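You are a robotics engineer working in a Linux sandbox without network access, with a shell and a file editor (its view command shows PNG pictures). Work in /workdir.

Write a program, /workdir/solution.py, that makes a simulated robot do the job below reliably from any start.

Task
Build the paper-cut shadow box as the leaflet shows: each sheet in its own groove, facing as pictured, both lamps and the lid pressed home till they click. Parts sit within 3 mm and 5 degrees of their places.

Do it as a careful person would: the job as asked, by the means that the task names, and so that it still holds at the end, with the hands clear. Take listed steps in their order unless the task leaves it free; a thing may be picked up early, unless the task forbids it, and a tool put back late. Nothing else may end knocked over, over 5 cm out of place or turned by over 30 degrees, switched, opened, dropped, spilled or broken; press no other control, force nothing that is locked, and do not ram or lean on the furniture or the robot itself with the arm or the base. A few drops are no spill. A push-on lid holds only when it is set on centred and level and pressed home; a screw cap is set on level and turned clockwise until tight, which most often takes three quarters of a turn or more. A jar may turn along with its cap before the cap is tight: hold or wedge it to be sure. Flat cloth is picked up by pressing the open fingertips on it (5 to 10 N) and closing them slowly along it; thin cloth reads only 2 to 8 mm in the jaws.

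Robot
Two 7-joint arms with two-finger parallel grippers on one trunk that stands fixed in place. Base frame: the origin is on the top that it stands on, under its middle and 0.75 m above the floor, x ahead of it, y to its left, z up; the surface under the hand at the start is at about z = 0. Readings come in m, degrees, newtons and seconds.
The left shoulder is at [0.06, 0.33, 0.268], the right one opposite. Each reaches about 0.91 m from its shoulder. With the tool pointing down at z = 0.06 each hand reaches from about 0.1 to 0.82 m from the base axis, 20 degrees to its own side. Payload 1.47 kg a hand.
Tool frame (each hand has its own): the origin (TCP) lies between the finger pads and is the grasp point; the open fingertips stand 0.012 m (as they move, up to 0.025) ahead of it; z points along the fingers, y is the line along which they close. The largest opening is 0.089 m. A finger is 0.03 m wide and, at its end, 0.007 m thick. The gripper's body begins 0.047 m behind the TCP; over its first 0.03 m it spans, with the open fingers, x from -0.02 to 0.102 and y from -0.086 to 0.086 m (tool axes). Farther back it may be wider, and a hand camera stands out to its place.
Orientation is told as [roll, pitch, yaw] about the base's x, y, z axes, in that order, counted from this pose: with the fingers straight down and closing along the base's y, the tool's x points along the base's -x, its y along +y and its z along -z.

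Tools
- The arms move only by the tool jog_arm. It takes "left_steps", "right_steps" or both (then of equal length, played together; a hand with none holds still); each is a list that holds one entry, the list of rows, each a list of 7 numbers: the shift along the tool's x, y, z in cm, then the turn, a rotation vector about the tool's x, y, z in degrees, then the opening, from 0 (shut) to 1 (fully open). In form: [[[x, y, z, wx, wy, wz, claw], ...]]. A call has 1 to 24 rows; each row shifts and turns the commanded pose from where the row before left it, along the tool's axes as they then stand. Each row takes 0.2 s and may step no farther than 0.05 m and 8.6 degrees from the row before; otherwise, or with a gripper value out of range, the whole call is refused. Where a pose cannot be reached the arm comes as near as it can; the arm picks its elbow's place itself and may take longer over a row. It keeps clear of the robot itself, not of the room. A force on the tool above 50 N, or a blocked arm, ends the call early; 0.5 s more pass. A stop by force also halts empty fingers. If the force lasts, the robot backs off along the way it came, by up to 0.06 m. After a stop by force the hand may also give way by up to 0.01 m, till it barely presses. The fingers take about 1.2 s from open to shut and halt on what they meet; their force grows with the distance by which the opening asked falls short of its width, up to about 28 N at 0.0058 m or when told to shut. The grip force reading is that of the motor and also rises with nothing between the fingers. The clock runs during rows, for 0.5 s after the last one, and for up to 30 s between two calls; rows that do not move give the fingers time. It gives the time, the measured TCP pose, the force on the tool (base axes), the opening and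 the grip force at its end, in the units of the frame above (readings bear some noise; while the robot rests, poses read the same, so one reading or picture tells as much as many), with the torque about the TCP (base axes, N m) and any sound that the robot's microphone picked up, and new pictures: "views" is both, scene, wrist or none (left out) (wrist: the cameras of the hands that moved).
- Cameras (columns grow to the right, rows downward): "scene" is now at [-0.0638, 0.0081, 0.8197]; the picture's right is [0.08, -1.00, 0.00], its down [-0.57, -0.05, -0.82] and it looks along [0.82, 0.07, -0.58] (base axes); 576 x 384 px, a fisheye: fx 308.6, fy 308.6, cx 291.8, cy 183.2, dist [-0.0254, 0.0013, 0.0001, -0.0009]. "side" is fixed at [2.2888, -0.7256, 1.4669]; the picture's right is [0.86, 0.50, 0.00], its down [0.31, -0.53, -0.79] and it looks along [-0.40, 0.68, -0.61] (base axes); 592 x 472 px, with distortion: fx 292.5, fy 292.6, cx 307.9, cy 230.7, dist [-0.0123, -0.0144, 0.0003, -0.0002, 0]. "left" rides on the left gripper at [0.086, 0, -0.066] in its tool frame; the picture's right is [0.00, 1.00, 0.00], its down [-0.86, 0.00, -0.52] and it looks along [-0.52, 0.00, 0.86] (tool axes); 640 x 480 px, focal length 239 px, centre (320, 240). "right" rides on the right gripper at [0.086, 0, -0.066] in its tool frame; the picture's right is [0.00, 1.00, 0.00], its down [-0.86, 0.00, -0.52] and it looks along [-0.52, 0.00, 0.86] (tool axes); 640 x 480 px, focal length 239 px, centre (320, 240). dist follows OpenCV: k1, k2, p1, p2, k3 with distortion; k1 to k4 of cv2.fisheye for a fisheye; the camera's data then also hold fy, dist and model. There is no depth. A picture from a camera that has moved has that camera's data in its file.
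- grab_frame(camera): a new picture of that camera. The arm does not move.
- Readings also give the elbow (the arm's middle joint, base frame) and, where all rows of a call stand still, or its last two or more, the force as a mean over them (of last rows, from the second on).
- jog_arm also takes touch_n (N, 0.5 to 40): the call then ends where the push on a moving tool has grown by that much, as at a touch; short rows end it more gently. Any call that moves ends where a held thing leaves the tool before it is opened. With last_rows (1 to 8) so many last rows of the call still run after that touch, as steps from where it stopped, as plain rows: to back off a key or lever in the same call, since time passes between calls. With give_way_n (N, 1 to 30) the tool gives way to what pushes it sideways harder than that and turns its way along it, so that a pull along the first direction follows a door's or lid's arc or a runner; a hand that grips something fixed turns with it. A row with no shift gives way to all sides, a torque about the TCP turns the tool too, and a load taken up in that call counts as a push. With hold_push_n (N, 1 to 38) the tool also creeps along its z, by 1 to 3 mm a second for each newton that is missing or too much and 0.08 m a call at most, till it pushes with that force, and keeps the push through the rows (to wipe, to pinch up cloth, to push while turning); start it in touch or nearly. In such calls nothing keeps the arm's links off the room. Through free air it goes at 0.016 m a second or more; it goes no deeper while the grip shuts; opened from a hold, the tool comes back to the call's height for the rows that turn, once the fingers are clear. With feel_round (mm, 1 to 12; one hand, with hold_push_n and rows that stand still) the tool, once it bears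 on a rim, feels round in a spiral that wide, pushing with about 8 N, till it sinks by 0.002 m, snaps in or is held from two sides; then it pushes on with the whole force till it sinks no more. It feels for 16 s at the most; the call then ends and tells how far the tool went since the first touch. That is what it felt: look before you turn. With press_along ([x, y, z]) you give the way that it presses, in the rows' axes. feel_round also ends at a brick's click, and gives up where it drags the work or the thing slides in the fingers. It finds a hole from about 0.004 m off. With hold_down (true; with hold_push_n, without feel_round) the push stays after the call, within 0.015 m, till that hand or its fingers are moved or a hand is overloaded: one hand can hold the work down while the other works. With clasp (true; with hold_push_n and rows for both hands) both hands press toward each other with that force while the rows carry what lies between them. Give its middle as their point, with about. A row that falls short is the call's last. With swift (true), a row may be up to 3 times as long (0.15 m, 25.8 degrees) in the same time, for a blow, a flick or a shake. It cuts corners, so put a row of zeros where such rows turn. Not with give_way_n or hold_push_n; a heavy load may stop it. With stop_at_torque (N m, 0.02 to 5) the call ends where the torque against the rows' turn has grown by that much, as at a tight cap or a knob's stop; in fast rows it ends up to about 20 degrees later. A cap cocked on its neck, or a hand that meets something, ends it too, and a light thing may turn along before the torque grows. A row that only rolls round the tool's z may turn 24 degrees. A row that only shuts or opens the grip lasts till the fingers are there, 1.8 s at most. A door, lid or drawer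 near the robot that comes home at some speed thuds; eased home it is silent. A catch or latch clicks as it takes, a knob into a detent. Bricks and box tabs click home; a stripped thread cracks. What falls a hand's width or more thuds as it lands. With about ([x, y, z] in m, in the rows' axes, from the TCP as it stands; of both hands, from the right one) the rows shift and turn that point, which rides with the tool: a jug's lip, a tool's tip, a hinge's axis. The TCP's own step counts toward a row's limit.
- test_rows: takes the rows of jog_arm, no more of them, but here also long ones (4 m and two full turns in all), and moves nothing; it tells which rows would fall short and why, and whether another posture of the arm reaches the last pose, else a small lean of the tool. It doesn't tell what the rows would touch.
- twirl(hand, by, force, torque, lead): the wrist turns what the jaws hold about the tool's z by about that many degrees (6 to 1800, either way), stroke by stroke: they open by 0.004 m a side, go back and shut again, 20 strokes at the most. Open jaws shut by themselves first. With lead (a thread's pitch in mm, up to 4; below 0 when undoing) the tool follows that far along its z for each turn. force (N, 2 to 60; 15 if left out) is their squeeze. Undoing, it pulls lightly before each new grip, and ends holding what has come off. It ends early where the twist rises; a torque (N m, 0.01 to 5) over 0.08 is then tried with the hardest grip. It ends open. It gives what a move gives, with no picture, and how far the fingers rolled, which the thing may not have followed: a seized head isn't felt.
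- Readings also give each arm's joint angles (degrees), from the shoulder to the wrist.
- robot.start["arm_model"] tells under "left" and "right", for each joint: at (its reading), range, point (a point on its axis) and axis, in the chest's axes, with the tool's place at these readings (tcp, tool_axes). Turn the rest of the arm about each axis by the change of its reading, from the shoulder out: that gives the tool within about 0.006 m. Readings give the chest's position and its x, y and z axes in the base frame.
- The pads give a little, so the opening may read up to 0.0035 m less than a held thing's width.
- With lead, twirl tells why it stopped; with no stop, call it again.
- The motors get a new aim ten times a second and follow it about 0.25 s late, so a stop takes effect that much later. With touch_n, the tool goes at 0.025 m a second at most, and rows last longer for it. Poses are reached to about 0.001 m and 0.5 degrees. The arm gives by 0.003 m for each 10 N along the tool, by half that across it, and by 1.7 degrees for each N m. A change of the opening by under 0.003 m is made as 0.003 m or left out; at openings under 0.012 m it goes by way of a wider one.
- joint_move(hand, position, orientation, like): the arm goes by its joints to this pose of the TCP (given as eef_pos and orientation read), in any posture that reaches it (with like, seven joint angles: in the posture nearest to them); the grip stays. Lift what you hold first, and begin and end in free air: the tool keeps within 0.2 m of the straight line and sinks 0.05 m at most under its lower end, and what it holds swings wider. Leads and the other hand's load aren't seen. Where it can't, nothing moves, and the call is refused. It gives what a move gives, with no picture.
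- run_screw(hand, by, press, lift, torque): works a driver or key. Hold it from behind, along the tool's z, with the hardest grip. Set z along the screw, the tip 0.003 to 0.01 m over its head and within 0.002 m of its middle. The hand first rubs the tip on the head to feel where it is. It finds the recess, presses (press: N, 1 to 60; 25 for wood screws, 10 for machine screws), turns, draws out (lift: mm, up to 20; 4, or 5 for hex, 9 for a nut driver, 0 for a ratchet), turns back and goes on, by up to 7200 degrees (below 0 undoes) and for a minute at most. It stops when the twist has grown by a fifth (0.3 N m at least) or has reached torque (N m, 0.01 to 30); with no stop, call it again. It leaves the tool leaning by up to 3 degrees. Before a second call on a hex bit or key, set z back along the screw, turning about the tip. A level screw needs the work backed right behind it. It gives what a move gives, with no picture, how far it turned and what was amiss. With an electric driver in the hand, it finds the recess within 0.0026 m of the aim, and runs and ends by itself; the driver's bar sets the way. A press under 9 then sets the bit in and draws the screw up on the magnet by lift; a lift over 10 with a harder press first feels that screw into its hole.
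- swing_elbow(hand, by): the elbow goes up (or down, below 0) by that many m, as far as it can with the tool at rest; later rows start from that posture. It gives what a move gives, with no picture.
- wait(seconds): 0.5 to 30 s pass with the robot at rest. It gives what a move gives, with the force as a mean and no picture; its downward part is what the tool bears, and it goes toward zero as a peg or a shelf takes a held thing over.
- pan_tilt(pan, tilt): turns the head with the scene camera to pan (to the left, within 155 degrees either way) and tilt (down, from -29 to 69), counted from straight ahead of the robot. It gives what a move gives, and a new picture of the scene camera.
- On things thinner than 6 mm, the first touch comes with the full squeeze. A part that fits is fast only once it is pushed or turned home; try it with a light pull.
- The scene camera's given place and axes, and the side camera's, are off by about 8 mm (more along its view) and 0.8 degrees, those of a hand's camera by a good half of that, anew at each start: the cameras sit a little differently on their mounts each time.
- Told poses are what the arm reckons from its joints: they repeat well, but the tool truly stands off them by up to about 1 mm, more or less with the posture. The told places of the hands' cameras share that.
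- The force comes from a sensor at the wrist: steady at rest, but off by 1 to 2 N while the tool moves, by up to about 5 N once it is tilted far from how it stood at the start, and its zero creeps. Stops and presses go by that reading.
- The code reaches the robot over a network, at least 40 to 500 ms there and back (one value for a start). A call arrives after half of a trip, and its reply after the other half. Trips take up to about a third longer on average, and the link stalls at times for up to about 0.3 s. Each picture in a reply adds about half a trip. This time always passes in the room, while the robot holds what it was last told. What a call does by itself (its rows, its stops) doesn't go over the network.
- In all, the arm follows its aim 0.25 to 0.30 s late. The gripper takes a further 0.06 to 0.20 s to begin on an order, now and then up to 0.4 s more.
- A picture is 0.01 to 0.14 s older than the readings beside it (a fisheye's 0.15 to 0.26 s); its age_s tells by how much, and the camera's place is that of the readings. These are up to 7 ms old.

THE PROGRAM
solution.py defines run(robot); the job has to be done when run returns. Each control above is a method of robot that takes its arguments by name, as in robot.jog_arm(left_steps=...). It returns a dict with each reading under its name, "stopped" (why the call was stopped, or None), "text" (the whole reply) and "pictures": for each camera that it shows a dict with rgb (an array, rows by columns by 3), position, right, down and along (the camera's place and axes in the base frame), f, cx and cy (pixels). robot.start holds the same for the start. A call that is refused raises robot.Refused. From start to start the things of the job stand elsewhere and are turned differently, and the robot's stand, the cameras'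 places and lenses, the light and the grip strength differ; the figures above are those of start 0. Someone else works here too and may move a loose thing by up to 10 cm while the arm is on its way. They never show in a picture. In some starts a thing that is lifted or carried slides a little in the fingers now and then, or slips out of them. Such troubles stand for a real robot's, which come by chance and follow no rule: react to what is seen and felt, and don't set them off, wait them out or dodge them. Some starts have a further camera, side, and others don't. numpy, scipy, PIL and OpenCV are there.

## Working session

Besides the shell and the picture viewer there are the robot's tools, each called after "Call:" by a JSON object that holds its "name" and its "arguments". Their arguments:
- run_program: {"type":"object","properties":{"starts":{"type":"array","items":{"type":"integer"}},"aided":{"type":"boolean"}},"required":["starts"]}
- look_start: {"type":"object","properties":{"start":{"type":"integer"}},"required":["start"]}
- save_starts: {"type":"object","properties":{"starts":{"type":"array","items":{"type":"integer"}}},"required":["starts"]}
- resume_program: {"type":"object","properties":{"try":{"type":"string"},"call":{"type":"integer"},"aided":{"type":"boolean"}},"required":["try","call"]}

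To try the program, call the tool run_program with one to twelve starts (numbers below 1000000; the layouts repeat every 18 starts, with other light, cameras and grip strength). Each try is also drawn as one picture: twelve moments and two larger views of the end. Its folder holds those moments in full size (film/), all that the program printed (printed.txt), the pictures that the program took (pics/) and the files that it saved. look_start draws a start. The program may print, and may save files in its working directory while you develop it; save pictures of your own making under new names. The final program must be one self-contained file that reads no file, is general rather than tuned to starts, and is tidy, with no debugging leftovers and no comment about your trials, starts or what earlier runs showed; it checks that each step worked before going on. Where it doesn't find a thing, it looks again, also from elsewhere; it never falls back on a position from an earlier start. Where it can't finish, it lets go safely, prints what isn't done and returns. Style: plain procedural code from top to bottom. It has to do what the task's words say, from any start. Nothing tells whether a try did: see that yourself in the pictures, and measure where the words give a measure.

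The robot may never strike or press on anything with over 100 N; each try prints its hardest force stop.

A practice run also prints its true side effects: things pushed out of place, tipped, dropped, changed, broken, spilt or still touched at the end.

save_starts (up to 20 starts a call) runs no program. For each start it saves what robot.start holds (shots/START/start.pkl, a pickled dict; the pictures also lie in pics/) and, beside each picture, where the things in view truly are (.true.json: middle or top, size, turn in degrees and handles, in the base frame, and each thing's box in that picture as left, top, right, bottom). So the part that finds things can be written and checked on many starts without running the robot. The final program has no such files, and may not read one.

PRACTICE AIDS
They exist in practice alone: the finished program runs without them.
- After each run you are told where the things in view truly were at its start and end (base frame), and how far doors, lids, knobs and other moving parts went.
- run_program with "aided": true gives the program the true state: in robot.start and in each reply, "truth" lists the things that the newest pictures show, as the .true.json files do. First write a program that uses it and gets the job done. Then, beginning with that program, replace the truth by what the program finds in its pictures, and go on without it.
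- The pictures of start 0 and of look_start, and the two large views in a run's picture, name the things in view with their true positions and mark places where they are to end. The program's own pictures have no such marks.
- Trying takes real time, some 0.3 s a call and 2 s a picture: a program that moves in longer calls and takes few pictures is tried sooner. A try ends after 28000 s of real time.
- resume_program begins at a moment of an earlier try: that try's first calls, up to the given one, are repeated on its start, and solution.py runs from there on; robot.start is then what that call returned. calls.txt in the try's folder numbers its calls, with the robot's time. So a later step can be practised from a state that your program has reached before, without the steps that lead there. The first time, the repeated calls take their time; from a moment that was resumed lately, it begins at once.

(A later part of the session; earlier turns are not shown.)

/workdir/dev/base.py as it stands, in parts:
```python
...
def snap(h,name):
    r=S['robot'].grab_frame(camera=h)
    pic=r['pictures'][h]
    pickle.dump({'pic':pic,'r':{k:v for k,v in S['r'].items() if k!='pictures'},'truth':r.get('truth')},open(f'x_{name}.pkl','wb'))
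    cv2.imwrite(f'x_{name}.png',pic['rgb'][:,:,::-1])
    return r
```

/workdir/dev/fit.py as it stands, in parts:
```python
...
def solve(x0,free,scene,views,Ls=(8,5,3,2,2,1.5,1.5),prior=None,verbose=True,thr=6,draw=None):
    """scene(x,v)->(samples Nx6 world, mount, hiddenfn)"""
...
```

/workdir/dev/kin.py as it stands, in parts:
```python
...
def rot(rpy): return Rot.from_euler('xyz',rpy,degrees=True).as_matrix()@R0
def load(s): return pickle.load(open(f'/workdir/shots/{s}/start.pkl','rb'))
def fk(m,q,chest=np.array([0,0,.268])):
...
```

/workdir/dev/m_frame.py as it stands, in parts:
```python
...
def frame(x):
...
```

View /workdir/view/a.png

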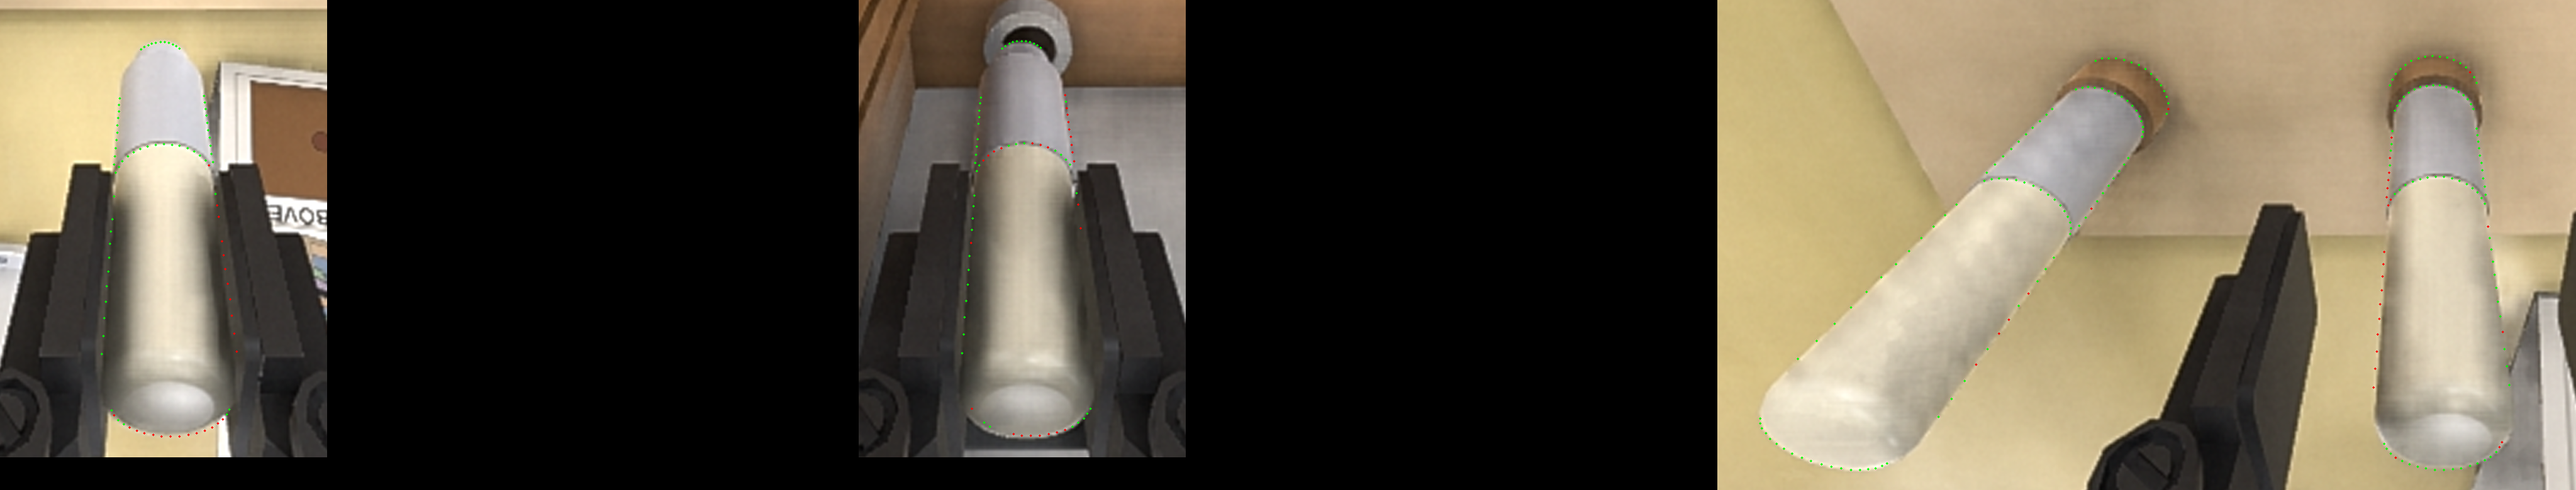

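```bash
mkdir -p /workdir/src && cd /workdir/src && cat > a_head.py <<'EOF'
"""Builds the paper-cut shadow box: two lamps, seven sheets, then the lid.

Each thing is a small edge model that is fitted to the pictures of the hand cameras. The left
hand sets the lamps and the lid, the right hand the sheets, and the idle hand's camera watches.
Lengths are in mm, angles in degrees, and poses are 4 x 4 matrices in the base frame.
"""
from types import SimpleNamespace

import cv2
import numpy as np
from numpy.linalg import inv, norm
from scipy.optimize import linear_sum_assignment
from scipy.spatial.transform import Rotation

# The leaflet's sheets, from the lamps to the front: colour, and the window's outline as seen
# from the front (to the right of the middle, and above the lower edge).
SHEETS = {
    "white diffuser": ((215, 215, 210), []),
    "orange sunset": ((205, 115, 45), [
        (-60, 50), (13, 50), (6, 58), (3, 69), (8, 82), (16, 88), (24, 90), (33, 88), (41, 81),
        (45, 69), (43, 59), (37, 50), (60, 50), (60, 94), (-14, 94), (-17, 87), (-25, 85),
        (-34, 78), (-43, 81), (-52, 76), (-60, 78)]),
    "purple mountain": ((110, 80, 135), [
        (-60, 64), (-39, 76), (-14, 55), (10, 66), (25, 54), (50, 71), (60, 65), (60, 94),
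        (-60, 94)]),
    "green hill": ((75, 130, 70), [
        (-60, 38), (-35, 46), (-15, 48), (5, 46), (35, 36), (50, 32), (60, 32), (60, 94),
        (-60, 94)]),
    "blue boat": ((45, 85, 140), [
        (-60, 26), (0, 25), (-3, 33), (14, 33), (14, 63), (33, 35), (33, 27), (60, 25), (60, 94),
        (-60, 94)]),
    "black fir": ((40, 40, 42), [
        (-60, 20), (-47, 75), (-33, 20), (-24, 52), (-17, 20), (-17, 12), (30, 16), (60, 14),
        (60, 94), (-60, 94)]),
    "gold pane": ((185, 145, 45), [(-62, 10), (62, 10), (62, 100), (-62, 100)]),
}
LAMPS = ("first lamp", "second lamp")
HANDS = ("left", "right")

# The frame's axes: x to its open front, y across it, z up from its foot.
FRAME_TOP, FRAME_FLOOR = 124, 12
GROOVES = [-20 + 13 * i for i in range(7)]
SOCKETS = [(-44, -36), (-44, 36)]
SOCKET_TOP = 24
SLOTS = [45 * i for i in range(-3, 4)]
RAIL_TOP = 30
SHEET_HEIGHT, LAMP_HEIGHT, LID_HEIGHT, LID_SKIRT = 110, 98, 39, 8

FULL_OPENING = 88.7
FINGERTIP = 25  # how far the shut fingers stand ahead of the TCP
CAMERA = (86.3, 0, -66.5)

S = SimpleNamespace()  # what the program knows; filled in by begin()


class Trouble(Exception):
    """A step did not work."""


# ---------------------------------------------------------------- poses

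def shift(*xyz):
    pose = np.eye(4)
    pose[:3, 3] = np.ravel(xyz)
    return pose


def turn(*rotation_vector):
    pose = np.eye(4)
    pose[:3, :3] = Rotation.from_rotvec(np.radians(np.ravel(rotation_vector))).as_matrix()
    return pose


def twist(six):
    return shift(six[:3]) @ turn(six[3:])


def untwist(pose):
    return np.r_[pose[:3, 3], Rotation.from_matrix(pose[:3, :3]).as_rotvec(degrees=True)]


def apply(pose, points):
    return np.asarray(points) @ pose[:3, :3].T + pose[:3, 3]


def heading(pose):
    return np.degrees(np.arctan2(pose[1, 0], pose[0, 0]))


def slant(pose):
    return np.degrees(np.arccos(np.clip(pose[2, 2], -1, 1)))


def level(pose):
    return shift(pose[:3, 3]) @ turn(0, 0, heading(pose))


def raised(pose, by):
    return shift(0, 0, by) @ pose


def wrap(angle, period=360):
    return (angle + period / 2) % period - period / 2


def tool(yaw, lean=0):
    """A downward tool, turned by yaw and leaning toward its camera's side."""
    return turn(0, 0, yaw) @ turn(0, 180 + lean, 0)


EOF
cat > b_models.py <<'EOF'
# ---------------------------------------------------------------- models

def line(a, b, fine=False, step=5):
    """Edge samples, one a row: point, tangent, and whether it is a fine detail."""
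    a, b = np.array(a, float), np.array(b, float)
    count = max(2, round(norm(b - a) / step))
    points = a + np.outer((np.arange(count) + 0.5) / count, b - a)
    return np.c_[points, np.tile((b - a) / norm(b - a), (count, 1)), np.full(count, fine)]


def ring(x, y, z, radius, fine=False):
    angle = np.linspace(0, 2 * np.pi, 32, endpoint=False)
    c, s, zero = np.cos(angle), np.sin(angle), np.zeros(32)
    return np.c_[x + radius * c, y + radius * s, z + zero, -s, c, zero, zero + fine]


def box(xs, ys, zs):
    return np.sort([xs, ys, zs]).T


def model(edges=(), boxes=(), rods=(), arcs=(), rim=None):
    """rods (radius, from, to) and arcs (radius, z, near side?) lie round the z axis."""
    return SimpleNamespace(edges=np.vstack([np.zeros((0, 7)), *edges]), rods=rods, arcs=arcs,
                           boxes=np.array(boxes, float), rim=rim)


def frame_model():
    top, floor = FRAME_TOP, FRAME_FLOOR
    edges = [line((x, -73, z), (x, 73, z))
             for x, z in ((-70, top), (-64, top), (-64, floor), (70, floor), (-70, 0), (70, 0))]
    boxes = [box((-70, -64), (-73, 73), (0, top)), box((-70, 70), (-85, 85), (0, floor))]
    ribs = zip([-30] + [x + 1.75 for x in GROOVES], [x - 1.75 for x in GROOVES] + [70])
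    for back, front in ribs:
        for s in (-1, 1):
            boxes.append(box((back, front), (68 * s, 73 * s), (0, top - 3)))
            edges.append(line((back + 2, 68 * s, top), (front - 2, 68 * s, top), True))
            for x, inward in ((back, 2), (front, -2)):
                edges.append(line((x + inward, 68 * s, top), (x + inward, 73 * s, top), True))
                edges.append(line((x, 68 * s, floor + 4), (x, 68 * s, top - 6), True, 14))
    for s in (-1, 1):
        boxes.append(box((-70, 70), (73 * s, 85 * s), (0, top)))
        edges += [line((-70, y * s, z), (70, y * s, z)) for y, z in ((85, top), (73, top), (85, 0))]
        edges += [line((x, 73 * s, floor), (x, 73 * s, top), step=8) for x in (-70, -64)]
        for x in (-70, 70):
            edges.append(line((x, 73 * s, top), (x, 85 * s, top), step=3))
            edges.append(line((x, 85 * s, 0), (x, 85 * s, top), step=8))
    for x, y in SOCKETS:
        edges += [ring(x, y, SOCKET_TOP, 13.1, True), ring(x, y, SOCKET_TOP, 8.3, True)]
    return model(edges, boxes)


def rack_model(filled):
    edges, boxes = [], []
    for back, front in zip(SLOTS, SLOTS[1:]):
        for s in (-1, 1):
            boxes.append(box((back + 2, front - 2), (60 * s, 72 * s), (0, RAIL_TOP)))
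            edges += [line((back + 4, y * s, z), (front - 4, y * s, z), step=8)
                      for y in (60, 72) for z in (0, RAIL_TOP)]
            edges += [line((x, 60 * s, RAIL_TOP), (x, 72 * s, RAIL_TOP))
                      for x in (back + 3.8, front - 3.8)]
    for x in SLOTS if filled else []:
        boxes.append(box((x - 1.3, x + 1.3), (-72, 72), (0, SHEET_HEIGHT)))
        for side in (x - 1.3, x + 1.3):
            edges.append(line((side, -72, SHEET_HEIGHT), (side, 72, SHEET_HEIGHT), step=10))
        for y in (-72, 72):
            edges.append(line((x, y, RAIL_TOP), (x, y, SHEET_HEIGHT), step=12))
    return model(edges, boxes)


def sheet_model(window):
    """x is across the sheet, z up from its lower edge; the rim runs with the card on its left."""
    rim = []
    for corners in ([(-72, 0), (72, 0), (72, SHEET_HEIGHT), (-72, SHEET_HEIGHT)], window[::-1]):
        rim += [line((0, *a), (0, *b), step=4) for a, b in zip(corners, corners[1:] + corners[:1])]
    return model(boxes=[box((-1.3, 1.3), (-72, 72), (0, SHEET_HEIGHT))], rim=np.vstack(rim))


def lid_model():
    corners = [(-75.7, -90.8), (75.7, -90.8), (75.7, 90.8), (-75.7, 90.8)]
    edges = [line((*corners[i - 1], z), (*corners[i], z), z == 0) for i in range(4) for z in (0, 14)]
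    boxes = [box((-75.7, 75.7), (-90.8, 90.8), (0, 14)), box((-7, 7), (-7, 7), (14, 36))]
    return model(edges, boxes, rods=[(13, 20, 36)], arcs=[(12.4, 37.5, False)])


def lamp_model():
    return model(boxes=[box((-7.3, 7.3), (-7.3, 7.3), (15, 95))],
                 rods=[(11, 15, 49), (10.55, 53, 94)],
                 arcs=[(7.6, 0.9, True), (11, 13, True), (10.7, 50.5, True), (8.8, 97.6, False)])


def hand_boxes(opening):
    """The gripper in the tool's axes."""
    half = opening / 2
    tip = FINGERTIP - 13 * (opening / FULL_OPENING) ** 2.5
    boxes = [box((-22, 22), (-48, 48), (-80, -47)), box((0, 102), (-18, 18), (-110, -72)),
             box((-42, 42), (-48, 48), (-250, -72))]
    for s in (-1, 1):
        for depth, thick, near, far in ((15, 7, 0, 17), (16, 11, 17, 37), (18, 18, 37, 50)):
            boxes.append(box((-depth, depth), (s * half, s * (half + thick)), (tip - far, tip - near)))
        boxes.append(box((-19, 19), (s * half * 0.6, s * (36 + half * 0.8)), (-60, tip - 50)))
    return np.array(boxes)


MODELS = {"frame": frame_model(), "rack": rack_model(False), "filled rack": rack_model(True),
          "lid": lid_model(), **{name: lamp_model() for name in LAMPS},
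          **{name: sheet_model(window) for name, (_, window) in SHEETS.items()}}


def outline(name, eye):
    """The edge samples that a thing shows to an eye at that place of the thing's own axes."""
    shape = MODELS[name]
    parts = [shape.edges]
    away = max(norm(eye[:2]), 15)
    toward = eye[:2] / away
    for radius, low, high in shape.rods:
        for s in (-1, 1):
            k = radius / away
            x, y = radius * (k * toward + s * np.sqrt(1 - k * k) * toward[::-1] * (-1, 1))
            parts.append(line((x, y, low), (x, y, high), step=3))
    for radius, z, near in shape.arcs:
        arc = ring(0, 0, z, radius)
        facing = arc[:, :2] @ toward / radius
        parts.append(arc[facing > 0.35] if near else arc[facing < -0.1])
    if shape.rim is not None:
        ray = eye - shape.rim[:, :3]
        # how many pixels wide the sheet's cut edge looks; below zero where it is turned away
        wide = 620 * (np.cross(shape.rim[:, 3:6], (1, 0, 0)) * -ray).sum(1) / (ray * ray).sum(1)
        for x in (-1.3, 1.3):
            facing = (eye[0] - x) * x > 0
            shown = (wide < 0) | (wide > 2.5) if facing else wide > 0
            parts.append(shape.rim[shown] + (x, 0, 0, 0, 0, 0, 0))
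    return np.vstack(parts)


def hidden(eye, points, bodies):
    """Which points lie behind one of the bodies, each a pose with boxes."""
    blocked = np.zeros(len(points), bool)
    for pose, boxes in bodies:
        origin = apply(inv(pose), eye)
        pace = (1 / ((points - eye) @ pose[:3, :3] + 1e-9)).T.astype(np.float32)
        enter, leave = 0, 1
        for axis in range(3):
            low = np.outer(np.float32(boxes[:, 0, axis] + 0.4 - origin[axis]), pace[axis])
            high = np.outer(np.float32(boxes[:, 1, axis] - 0.4 - origin[axis]), pace[axis])
            enter = np.maximum(enter, np.minimum(low, high))
            leave = np.minimum(leave, np.maximum(low, high))
        blocked |= (enter < leave).any(0)
    return blocked


EOF
cat > c_motion.py <<'EOF'
# ---------------------------------------------------------------- moving

def begin(robot):
    S.robot, S.reading, S.snaps = robot, robot.start, 0
    S.things, S.held, S.homes, S.done = {}, {}, {}, []
    S.aim = {hand: tcp(hand) for hand in HANDS}
    S.claw = {hand: min(1.0, opening(hand) / FULL_OPENING) for hand in HANDS}
    S.mount, S.arm = {}, {}
    for hand in HANDS:
        S.mount[hand] = inv(tcp(hand)) @ told_camera(robot.start["pictures"][hand])
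        arm = robot.start["arm_model"][hand]
        joints = 1000 * np.array(arm["point"])
        wrist = (1000 * np.array(arm["tcp"]) - joints[5]) @ np.array(arm["tool_axes"]).T
        S.arm[hand] = SimpleNamespace(
            shoulder=joints[1] + 1000 * np.array(robot.start["chest position"]),
            span=norm(joints[3] - joints[1]) + norm(joints[5] - joints[3]),
            offset=norm(wrist[:2]), length=wrist[2])


def told_camera(picture):
    axes = np.array([picture["right"], picture["down"], picture["along"]]).T
    return shift(1000 * np.array(picture["position"])) @ turn(
        Rotation.from_matrix(axes).as_rotvec(degrees=True))


def tcp(hand):
    roll, pitch, yaw = S.reading[hand + "_orientation"]
    return (shift(1000 * np.array(S.reading[hand + "_eef_pos"])) @ turn(0, 0, yaw)
            @ turn(0, pitch, 0) @ turn(roll, 0, 0) @ tool(0))


def opening(hand):
    return 1000 * S.reading[hand + "_opening"]


def spare_reach(hand, pose):
    arm = S.arm[hand]
    x, y, z = apply(inv(pose), arm.shoulder)
    return arm.span - np.hypot(np.hypot(x, y) - arm.offset, z + arm.length)


def within_reach(hand, pose, pivot=None, spare=12, axis=None):
    """The pose, tipped toward the shoulder about the pivot as far as the arm needs."""
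    pivot = pose[:3, 3] if pivot is None else pivot
    inward = np.cross((0, 0, 1), S.arm[hand].shoulder - pivot)
    axis = inward / norm(inward) if axis is None else axis * np.sign(axis @ inward)
    for angle in np.arange(0, 50, 0.25):
        tipped = shift(pivot) @ turn(angle * axis) @ shift(-pivot) @ pose
        if spare_reach(hand, tipped) >= spare:
            return tipped
    raise Trouble("it is out of reach")


def bearing(hand, pose):
    x, y, _ = apply(pose, (0, 0, -S.arm[hand].length)) - S.arm[hand].shoulder
    return np.degrees(np.arctan2(y, x))


def rows_through(hand, goals, step):
    """Rows along straight lines; a turn goes the way round that the last joint allows."""
    rows, start = [], S.aim[hand]
    sense = 1 if hand == "left" else -1
    joint = S.reading[hand + "_joint angles"][6]
    for goal in goals:
        q = Rotation.from_matrix((goal @ inv(start))[:3, :3]).as_quat()
        spin = wrap(2 * np.degrees(np.arctan2(q[2], q[3])))
        joint += sense * (spin - wrap(bearing(hand, goal) - bearing(hand, start)))
        if abs(joint) > 185:
            spin -= sense * np.sign(joint) * 360
            joint = wrap(joint)
        rest = untwist(inv(turn(0, 0, spin) @ start) @ goal)[3:]
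        way = goal[:3, 3] - start[:3, 3]
        count = int(max(norm(way) / step, (abs(spin) + norm(rest)) / 8)) + 1
        before = start
        for part in np.arange(1, count + 1) / count:
            pose = turn(0, 0, part * spin) @ start @ turn(part * rest)
            pose[:3, 3] = start[:3, 3] + part * way
            rows.append(untwist(inv(before) @ pose) / (10, 10, 10, 1, 1, 1))
            before = pose
        start = goal
    return rows


def jog(rows, **options):
    """Plays rows (a list for each hand) and tells why the call was stopped, if it was."""
    steps = {hand + "_steps": [[[*map(float, row), S.claw[hand]] for row in hand_rows]]
             for hand, hand_rows in rows.items()}
    S.reading = S.robot.jog_arm(**steps, **options)
    S.snaps += any(word in S.reading["text"].partition("heard:")[2] for word in ("snap", "click"))
    return S.reading["stopped"]


def move(hand, *goals, step=40, touch=None):
    """Moves the TCP through the poses; tells whether it got there without being stopped."""
    rows = rows_through(hand, goals, step)
    options = {"touch_n": touch} if touch else {}
    stopped = None
    while rows and not stopped:
        stopped = jog({hand: rows[:24]}, **options)
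        rows = rows[24:]
    miss = untwist(inv(goals[-1]) @ tcp(hand))
    if stopped or norm(miss[:3]) > 2.5 or norm(miss[3:]) > 1:
        S.aim[hand] = tcp(hand)
    else:
        S.aim[hand] = goals[-1] @ twist(0.3 * miss)
    if hand in S.held:
        name, grip, width = S.held[hand]
        S.things[name] = tcp(hand) @ grip
        if opening(hand) < width / 2:
            del S.held[hand]
            raise Trouble("it slipped out of the fingers")
    return not stopped


def travel(hand, *goals, step=40):
    """A move through free air, which has to arrive."""
    for _ in range(3):
        if not move(hand, *goals, step=step):
            raise Trouble("the arm was stopped on its way")
        miss = untwist(inv(goals[-1]) @ tcp(hand))
        if norm(miss[:3]) < 2.5 and norm(miss[3:]) < 1:
            return
        goals = goals[-1:]
    if norm(miss[:3]) > 15:
        raise Trouble("the arm does not get there")


def set_fingers(hand, width):
    S.claw[hand] = float(np.clip(width / FULL_OPENING, 0, 1))
    jog({hand: [np.zeros(6)]})


EOF
cat > d_vision.py <<'EOF'
# ---------------------------------------------------------------- seeing

# How far a fit may shift and turn a thing, along and about its own axes.
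STANDING = (20, 20, 2, 0.3, 0.3, 10)
LYING = (20, 20, 10, 5, 5, 10)
GOOD = 0.6  # the share of a thing's edges that a trusted fit finds
DIRECTIONS = 12


def look(*hands):
    """A view from each hand's camera. The first hand's readings are the ones that count."""
    jog({hand: [np.zeros(6)] for hand in hands}, views="wrist")
    return [make_view(hand, S.reading["pictures"][hand], hand != hands[0]) for hand in hands]


def make_view(hand, picture, other=False):
    image = cv2.GaussianBlur(picture["rgb"].astype(np.float32), (0, 0), 0.5)
    return SimpleNamespace(
        hand=hand, tcp=tcp(hand), image=image, maps=None, nudge=np.zeros(6),
        f=picture["f"], centre=np.array([picture["cx"], picture["cy"]]) - 0.5,
        dx=cv2.Sobel(image, -1, 1, 0, scale=1 / 8), dy=cv2.Sobel(image, -1, 0, 1, scale=1 / 8),
        give=np.repeat((1.5, 0.3) if other else (0.2, 0.05), 3),
        hands=[(tcp(h), hand_boxes(opening(h))) for h in HANDS])


def camera(view):
    return view.tcp @ S.mount[view.hand] @ twist(view.nudge)


def pixels(view, seen):
    return view.f * seen[..., :2] / np.maximum(seen[..., 2:], 1) + view.centre


def sample(image, spots):
    spots = spots.astype(np.float32)
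    return cv2.remap(image, spots[..., 0], spots[..., 1], cv2.INTER_CUBIC,
                     borderMode=cv2.BORDER_REPLICATE)


def in_sight(view, points, things):
    eye = camera(view)
    seen = apply(inv(eye), points)
    shown = (seen[:, 2] > 20) & (abs(pixels(view, seen) - view.centre) < view.centre - 4).all(1)
    bodies = view.hands + [(pose, MODELS[name].boxes) for name, pose in things.items()]
    shown[shown] = ~hidden(eye[:3, 3], points[shown], bodies)
    return shown


def visible_edges(view, name, things):
    edges = outline(name, (inv(things[name]) @ camera(view))[:3, 3])
    return edges[in_sight(view, apply(things[name], edges[:, :3]), things)]


def nearest_edges(view, spots, normals, width):
    """Along each normal, the distance to the likeliest picture edge, and its strength."""
    steps = np.arange(-width - 0.5, width + 0.75, 0.5)
    probes = spots[:, None] + steps[:, None] * normals[:, None]
    dx, dy = sample(view.dx, probes), sample(view.dy, probes)
    nx, ny = normals.T[:, :, None, None]
    across, along = norm(dx * nx + dy * ny, axis=2), norm(dx * ny - dy * nx, axis=2)
    before, middle, after = across[:, :-2], across[:, 1:-1], across[:, 2:]
    peak = (middle >= before) & (middle > after) & (middle > 3) & (middle > 2 * along[:, 1:-1])
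    merit = peak * np.sqrt(middle) * np.exp(-(steps[1:-1] / width) ** 2)
    best = np.arange(len(spots)), merit.argmax(1)
    bend = np.minimum(before[best] - 2 * middle[best] + after[best], -1e-6)
    distance = steps[1:-1][best[1]] + np.clip((before[best] - after[best]) / bend, -1, 1) / 4
    return distance, middle[best] * peak[best]


def edge_errors(view, pose, edges, width):
    """The edges' errors in pixels, their weights, and how the errors change with a twist of the
    thing and of the camera."""
    relative = inv(camera(view)) @ pose
    seen = apply(relative, edges[:, :3])
    spots = pixels(view, seen)
    tangents = pixels(view, apply(relative, edges[:, :3] + 0.1 * edges[:, 3:6])) - spots
    normals = tangents[:, ::-1] * (-1, 1) / (norm(tangents, axis=1, keepdims=True) + 1e-9)
    distance, strength = nearest_edges(view, spots, normals, width)
    slope = np.c_[normals, -(normals * seen[:, :2]).sum(1) / seen[:, 2]] * view.f / seen[:, 2:]
    own = slope @ relative[:3, :3]
    return (-distance, np.minimum(strength / 10, 1), np.c_[own, np.radians(np.cross(edges[:, :3], own))],
            -np.c_[slope, np.radians(np.cross(seen, slope))])


def fit(views, guesses, widths=(5, 3, 2, 1.5), calibrate=False):
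    """Fits things, given as {name: (pose, give)}, to the views' edges. Returns their poses and
    the share of each one's edges that was found in each view. With calibrate, the camera's mount
    is fitted too."""
    names = list(guesses)
    things = {**S.things, **{name: pose for name, (pose, _) in guesses.items()}}
    give = np.concatenate([g for _, g in guesses.values()] + [view.give for view in views]
                          + [np.repeat((8, 1.0), 3)])
    moved = np.concatenate([np.zeros(6 * len(names))] + [view.nudge for view in views] + [np.zeros(6)])
    shares = {name: np.zeros(len(views)) for name in names}
    for width in widths:
        blocks, weights, errors = [np.zeros((0, len(give)))], [[]], [[]]
        for v, view in enumerate(views):
            for n, name in enumerate(names):
                edges = visible_edges(view, name, things)
                edges = edges[edges[:, 6] == 0] if width > 2 else edges
                shares[name][v] = np.nan
                if len(edges) < 12:
                    continue
                error, weight, by_thing, by_camera = edge_errors(view, things[name], edges, width)
                shares[name][v] = np.mean(((weight > 0) & (abs(error) < 1))[edges[:, 6] == 0])
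                block = np.zeros((len(edges), len(give) // 6, 6))
                block[:, n], block[:, len(names) + v], block[:, -1] = by_thing, by_camera, by_camera * calibrate
                blocks.append(block.reshape(len(edges), -1))
                weights.append(weight)
                errors.append(error)
        slopes, weight, error = np.vstack(blocks), np.concatenate(weights), np.concatenate(errors)
        step = np.zeros(len(give))
        for softness in (width, width / 2, width / 3, width / 4, width / 4):
            trust = weight / (1 + ((error + slopes @ step) / max(softness, 0.5)) ** 2)
            step = -np.linalg.solve(slopes.T @ (slopes * trust[:, None]) + np.diag(give ** -2.0),
                                    slopes.T @ (trust * error) + moved / give ** 2)
        moved += step
        steps = step.reshape(-1, 6)
        for name, change in zip(names, steps):
            things[name] = things[name] @ twist(change)
        for view, change in zip(views, steps[len(names):]):
            view.nudge = view.nudge + change
        if calibrate:
            S.mount[views[0].hand] = S.mount[views[0].hand] @ twist(steps[-1])
    return {name: things[name] for name in names}, shares


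def fit_one(views, name, pose, give, widths=(5, 3, 2, 1.5)):
    """Fits one thing and leaves the views as they were. Returns its pose and the share found."""
    copies = [SimpleNamespace(**vars(view)) for view in views]
    poses, shares = fit(copies, {name: (pose, give)}, widths)
    found = shares[name][np.isfinite(shares[name])]
    return poses[name], found.mean() if len(found) else 0


def edge_maps(view):
    """For each direction, how near each pixel is to an edge that runs that way, less the mean
    over all directions, so that clutter earns nothing."""
    if view.maps is None:
        strongest = (view.dx ** 2 + view.dy ** 2).argmax(2)[..., None]
        dx, dy = (np.take_along_axis(d, strongest, 2)[..., 0] for d in (view.dx, view.dy))
        edges = cv2.Canny(np.int16(8 * dx), np.int16(8 * dy), 24, 48, L2gradient=True) > 0
        direction = np.degrees(np.arctan2(dy, dx)) + 90
        maps = []
        for angle in np.arange(DIRECTIONS) * 180 / DIRECTIONS:
            runs = edges & (abs(wrap(direction - angle, 180)) < 14)
            maps.append(np.exp(-(cv2.distanceTransform(np.uint8(~runs), cv2.DIST_L2, 3) / 4) ** 2))
        view.maps = np.pad(maps - np.mean(maps, 0), ((0, 0), (1, 1), (1, 1)))
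    return view.maps


def rate(view, edges, poses):
    """For each of many poses, how well the edges lie on the picture's edges."""
    relative = np.float32(inv(camera(view)) @ poses)
    axes = relative[:, :3, :3]
    x, y, z = np.moveaxis(axes @ np.float32(edges[:, :3].T) + relative[:, :3, 3:], 1, 0)
    tx, ty, tz = np.moveaxis(axes @ np.float32(edges[:, 3:6].T), 1, 0)
    z = np.maximum(z, 1)
    maps = edge_maps(view)
    direction = np.rint(np.arctan2(ty * z - y * tz, tx * z - x * tz) * (DIRECTIONS / np.pi))
    column = np.clip(view.f * x / z + np.float32(view.centre[0] + 1.5), 0, maps.shape[2] - 1)
    row = np.clip(view.f * y / z + np.float32(view.centre[1] + 1.5), 0, maps.shape[1] - 1)
    return maps[direction.astype(int) % DIRECTIONS, row.astype(int), column.astype(int)].mean(1)


def search(view, name, about, reach, spin, give, keep=8):
    """Fits of a level thing within reach (mm) and spin (degrees) of a pose, the best first."""
    pitch = np.clip(4 * norm((inv(about) @ camera(view))[:3, 3]) / view.f, 3, 8)
    across = np.arange(-(min(reach, 50) // pitch), min(reach, 50) // pitch + 1) * pitch
    offsets = np.array([shift(x, y, 0) for x in across for y in across])
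    centres = np.arange(-np.ceil(reach / 100 - 0.5), np.ceil(reach / 100 - 0.5) + 1) * 100
    poses, scores = [], []
    for x in centres:
        for y in centres:
            for yaw in np.arange(-(spin // 6), spin // 6 + 1) * 6:
                middle = shift(x, y, 0) @ level(about) @ turn(0, 0, yaw)
                edges = visible_edges(view, name, {name: middle})
                edges = edges[edges[:, 6] == 0]
                if len(edges) >= 20:
                    tried = offsets @ middle
                    rating = rate(view, edges[::len(edges) // 70 + 1], tried) * len(edges) ** 0.25
                    best = np.argsort(-rating)[:3]
                    poses += list(tried[best])
                    scores += list(rating[best])
    picks = []
    for i in np.argsort(scores)[::-1]:
        gaps = [untwist(inv(pose) @ poses[i]) for pose in picks]
        if all(norm(gap[:3]) > 12 or abs(gap[5]) > 15 for gap in gaps):
            picks.append(poses[i])
        if len(picks) == keep:
            break
    fits = [fit_one([view], name, pose, give, (7, 5, 3, 2, 1.5)) for pose in picks]
    return sorted(fits, key=lambda found: -found[1])


EOF
cat > /workdir/dev/lib.py <<'EOF'
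import sys,json,pickle,glob,time,os,cv2,numpy as np
np.set_printoptions(precision=2,suppress=True,linewidth=200)
src=''.join(open(f).read() for f in sorted(glob.glob('/workdir/src/*.py')))
exec(compile(src,'main','exec'),globals())
def fake(s):
    st=pickle.load(open(f'/workdir/shots/{s}/start.pkl','rb')); begin(SimpleNamespace(start=st)); return st
def xview(f,hand,other=False):
    d=pickle.load(open(f,'rb')); S.reading=d['r']; return make_view(hand,d['pic'],other)
def truth(s):
    T={}
    for f in glob.glob(f'/workdir/shots/{s}/pics/000_*.true.json'):
        for t in json.load(open(f))['things']: T.setdefault(t['name']+('' if 'lamp' not in t['name'] else str(round(t['centre'][1],1))),t)
    return T
def draw(view,things,out=None,sc=2,hands=False,all_things=None):
    im=cv2.resize(np.clip(view.image,0,255).astype('u1')[:,:,::-1],None,fx=sc,fy=sc,interpolation=cv2.INTER_CUBIC).copy()
    T={**S.things,**things}
    for name in things:
        e=visible_edges(view,name,T)
        if not len(e): continue
        err,w,_,_=edge_errors(view,T[name],e,1.5); uv=pixels(view,apply(inv(camera(view))@T[name],e[:,:3]))
        for a,b,c in zip(uv,err,w): cv2.circle(im,tuple(int(u) for u in (a+.5)*sc),1,(0,255,0) if abs(b)<1 and c>0 else (0,0,255),-1)
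    if hands:
        g=np.stack(np.meshgrid(np.arange(0,640,4),np.arange(0,480,4)),-1).reshape(-1,2); P=apply(camera(view),np.c_[(g-view.centre)/view.f,np.ones(len(g))]*600)
        for a in g[hidden(camera(view)[:3,3],P,view.hands)]: cv2.circle(im,tuple(int(u) for u in (a+.5)*sc),1,(255,200,0),-1)
    if out: cv2.imwrite(out,im)
    return im
def mont(ims,cols,out):
    while len(ims)%cols: ims.append(np.zeros_like(ims[0]))
    cv2.imwrite(out,np.vstack([np.hstack(ims[i:i+cols]) for i in range(0,len(ims),cols)]))
EOF
cd /workdir && cat > dev/o1.py <<'EOF'
from lib import *
fake(9); print(untwist(S.mount['left']),S.arm)
V=[xview(f'/workdir/runs/003_start9/x_L{i:02d}.pkl','left') for i in (0,3,5,7,11,13)]
t=time.time(); r=search(V[0],'frame',shift(570,0,12),250,180,STANDING); print(time.time()-t,[(untwist(p).round(0),round(q,2)) for p,q in r])
F=r[0][0]
for v in V:
    t=time.time(); p,q=search(v,'frame',F,20,0,STANDING,2)[0]; print(untwist(p),q,time.time()-t)
    v.nudge=untwist(inv(camera(v))@F@inv(p)@camera(v))
m0=S.mount['left'].copy(); t=time.time()
P,Q=fit(V,{'frame':(F,(20,20,20,2,2,10))},(3,3,3,2,2,1.5,1.5),True); print(untwist(P['frame']),Q,untwist(inv(m0)@S.mount['left']),time.time()-t,[v.nudge for v in V])
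S.things.update(P); pickle.dump(S.mount,open('/tmp/m9.pkl','wb'))
v=V[0]
for name,spin,give in (('filled rack',90,STANDING),('lid',90,LYING),('first lamp',0,STANDING)):
    t=time.time(); r=search(v,name,P['frame'],350,spin,give); print(name,time.time()-t,[(untwist(p).round(0),round(q,2)) for p,q in r[:4]]); P[name]=r[0][0]
mont([draw(V[0],P,hands=True,sc=1.5),draw(xview('/workdir/runs/005_start9/x_l0a.pkl','left'),P,hands=True,sc=1.5),draw(xview('/workdir/runs/005_start9/x_l0f.pkl','left'),P,hands=True,sc=1.5),draw(V[4],P,sc=1.5)],2,'view/a.png')
EOF
python dev/o1.py
```

```text
[ 86.1    0.3  -66.4  -24.44 -24.33  87.45] {'left': namespace(shoulder=array([ 60. , 329.9, 268. ]), span=np.float64(648.872214855807), offset=np.float64(76.03373154027103), length=np.float64(246.80624)), 'right': namespace(shoulder=array([  60. , -330.1,  268. ]), span=np.float64(648.8610410943847), offset=np.float64(76.01231273974498), length=np.float64(246.79512))}
1.7872850894927979 [(array([512.,  57.,  18.,   0.,  -0.,   4.]), np.float64(0.89)), (array([513.,  44.,  18.,  -0.,  -0.,   4.]), np.float64(0.72)), (array([ 512.,   56.,   18.,    1.,    0., -176.]), np.float64(0.69)), (array([ 514.,   45.,   19.,    0.,    0., -176.]), np.float64(0.64)), (array([ 533.,   57.,   17.,    0.,   -0., -177.]), np.float64(0.52)), (array([ 515., -176.,   13.,    0.,   -0.,   95.]), np.float64(0.46)), (array([ 543.,   41.,   10.,    0.,   -0., -176.]), np.float64(0.36)), (array([528.,  45.,  10.,   0.,  -0., 176.]), np.float64(0.35))]
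[512.32  56.54  17.97   0.31  -0.28   3.67] 0.8910891089108911 0.022319793701171875
[510.72  55.41  18.21   0.34  -0.3    3.79] 0.9118773946360154 0.14652776718139648
[504.61  54.43  17.62   0.3    0.55   3.54] 0.9240506329113924 0.14846467971801758
[508.93  51.26  19.46   0.13   0.13   3.42] 0.8526315789473684 0.13376259803771973
[511.49  46.4   17.99  -0.21   0.32   3.76] 0.8629283489096573 0.1358349323272705
[513.55  49.92  17.37  -0.31  -0.33   3.8 ] 0.9787234042553191 0.14464402198791504
[510.05  50.61  10.69   0.01   0.02   3.25] {'frame': array([0.89, 0.9 , 0.95, 0.95, 0.86, 0.97])} [-2.73 -3.22  6.42  0.36 -0.57  0.24] 0.12968921661376953 [array([ 0.03, -0.12, -0.12,  0.03,  0.01, -0.01]), array([ 0.  , -0.01, -0.04, -0.01, -0.01,  0.03]), array([-0.15, -0.05,  0.13,  0.  , -0.02, -0.01]), array([-0.04,  0.12,  0.07, -0.  , -0.01, -0.  ]), array([ 0.13,  0.04, -0.02, -0.03,  0.04, -0.02]), array([ 0.02,  0.02, -0.01,  0.  , -0.01,  0.01])]
filled rack 1.7097389698028564 [(array([ 514., -190.,   11.,   -0.,    0.,    3.]), np.float64(0.83)), (array([ 424., -195.,   11.,   -0.,   -0.,    3.]), np.float64(0.77)), (array([ 604., -185.,   11.,   -0.,   -0.,    3.]), np.float64(0.65)), (array([ 514., -202.,   11.,    0.,    0.,    3.]), np.float64(0.62))]
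lid 1.488170862197876 [(array([547., 288.,  11.,  -0.,   0.,   3.]), np.float64(0.97)), (array([ 471., -201.,   -2.,   -4.,    4.,   93.]), np.float64(0.8)), (array([233., 224.,  11.,  -7.,   7., -87.]), np.float64(0.72)), (array([233., 224.,  11.,   7.,   7.,  93.]), np.float64(0.72))]
first lamp 0.09961056709289551 [(array([380., 233.,  11.,  -0.,   0.,   3.]), np.float64(0.94)), (array([375., 323.,  11.,  -0.,  -0.,   3.]), np.float64(0.88)), (array([543., -25.,  11.,   0.,  -0.,   3.]), np.float64(0.67)), (array([375., 314.,  10.,  -0.,  -0.,   3.]), np.float64(0.61))]
```

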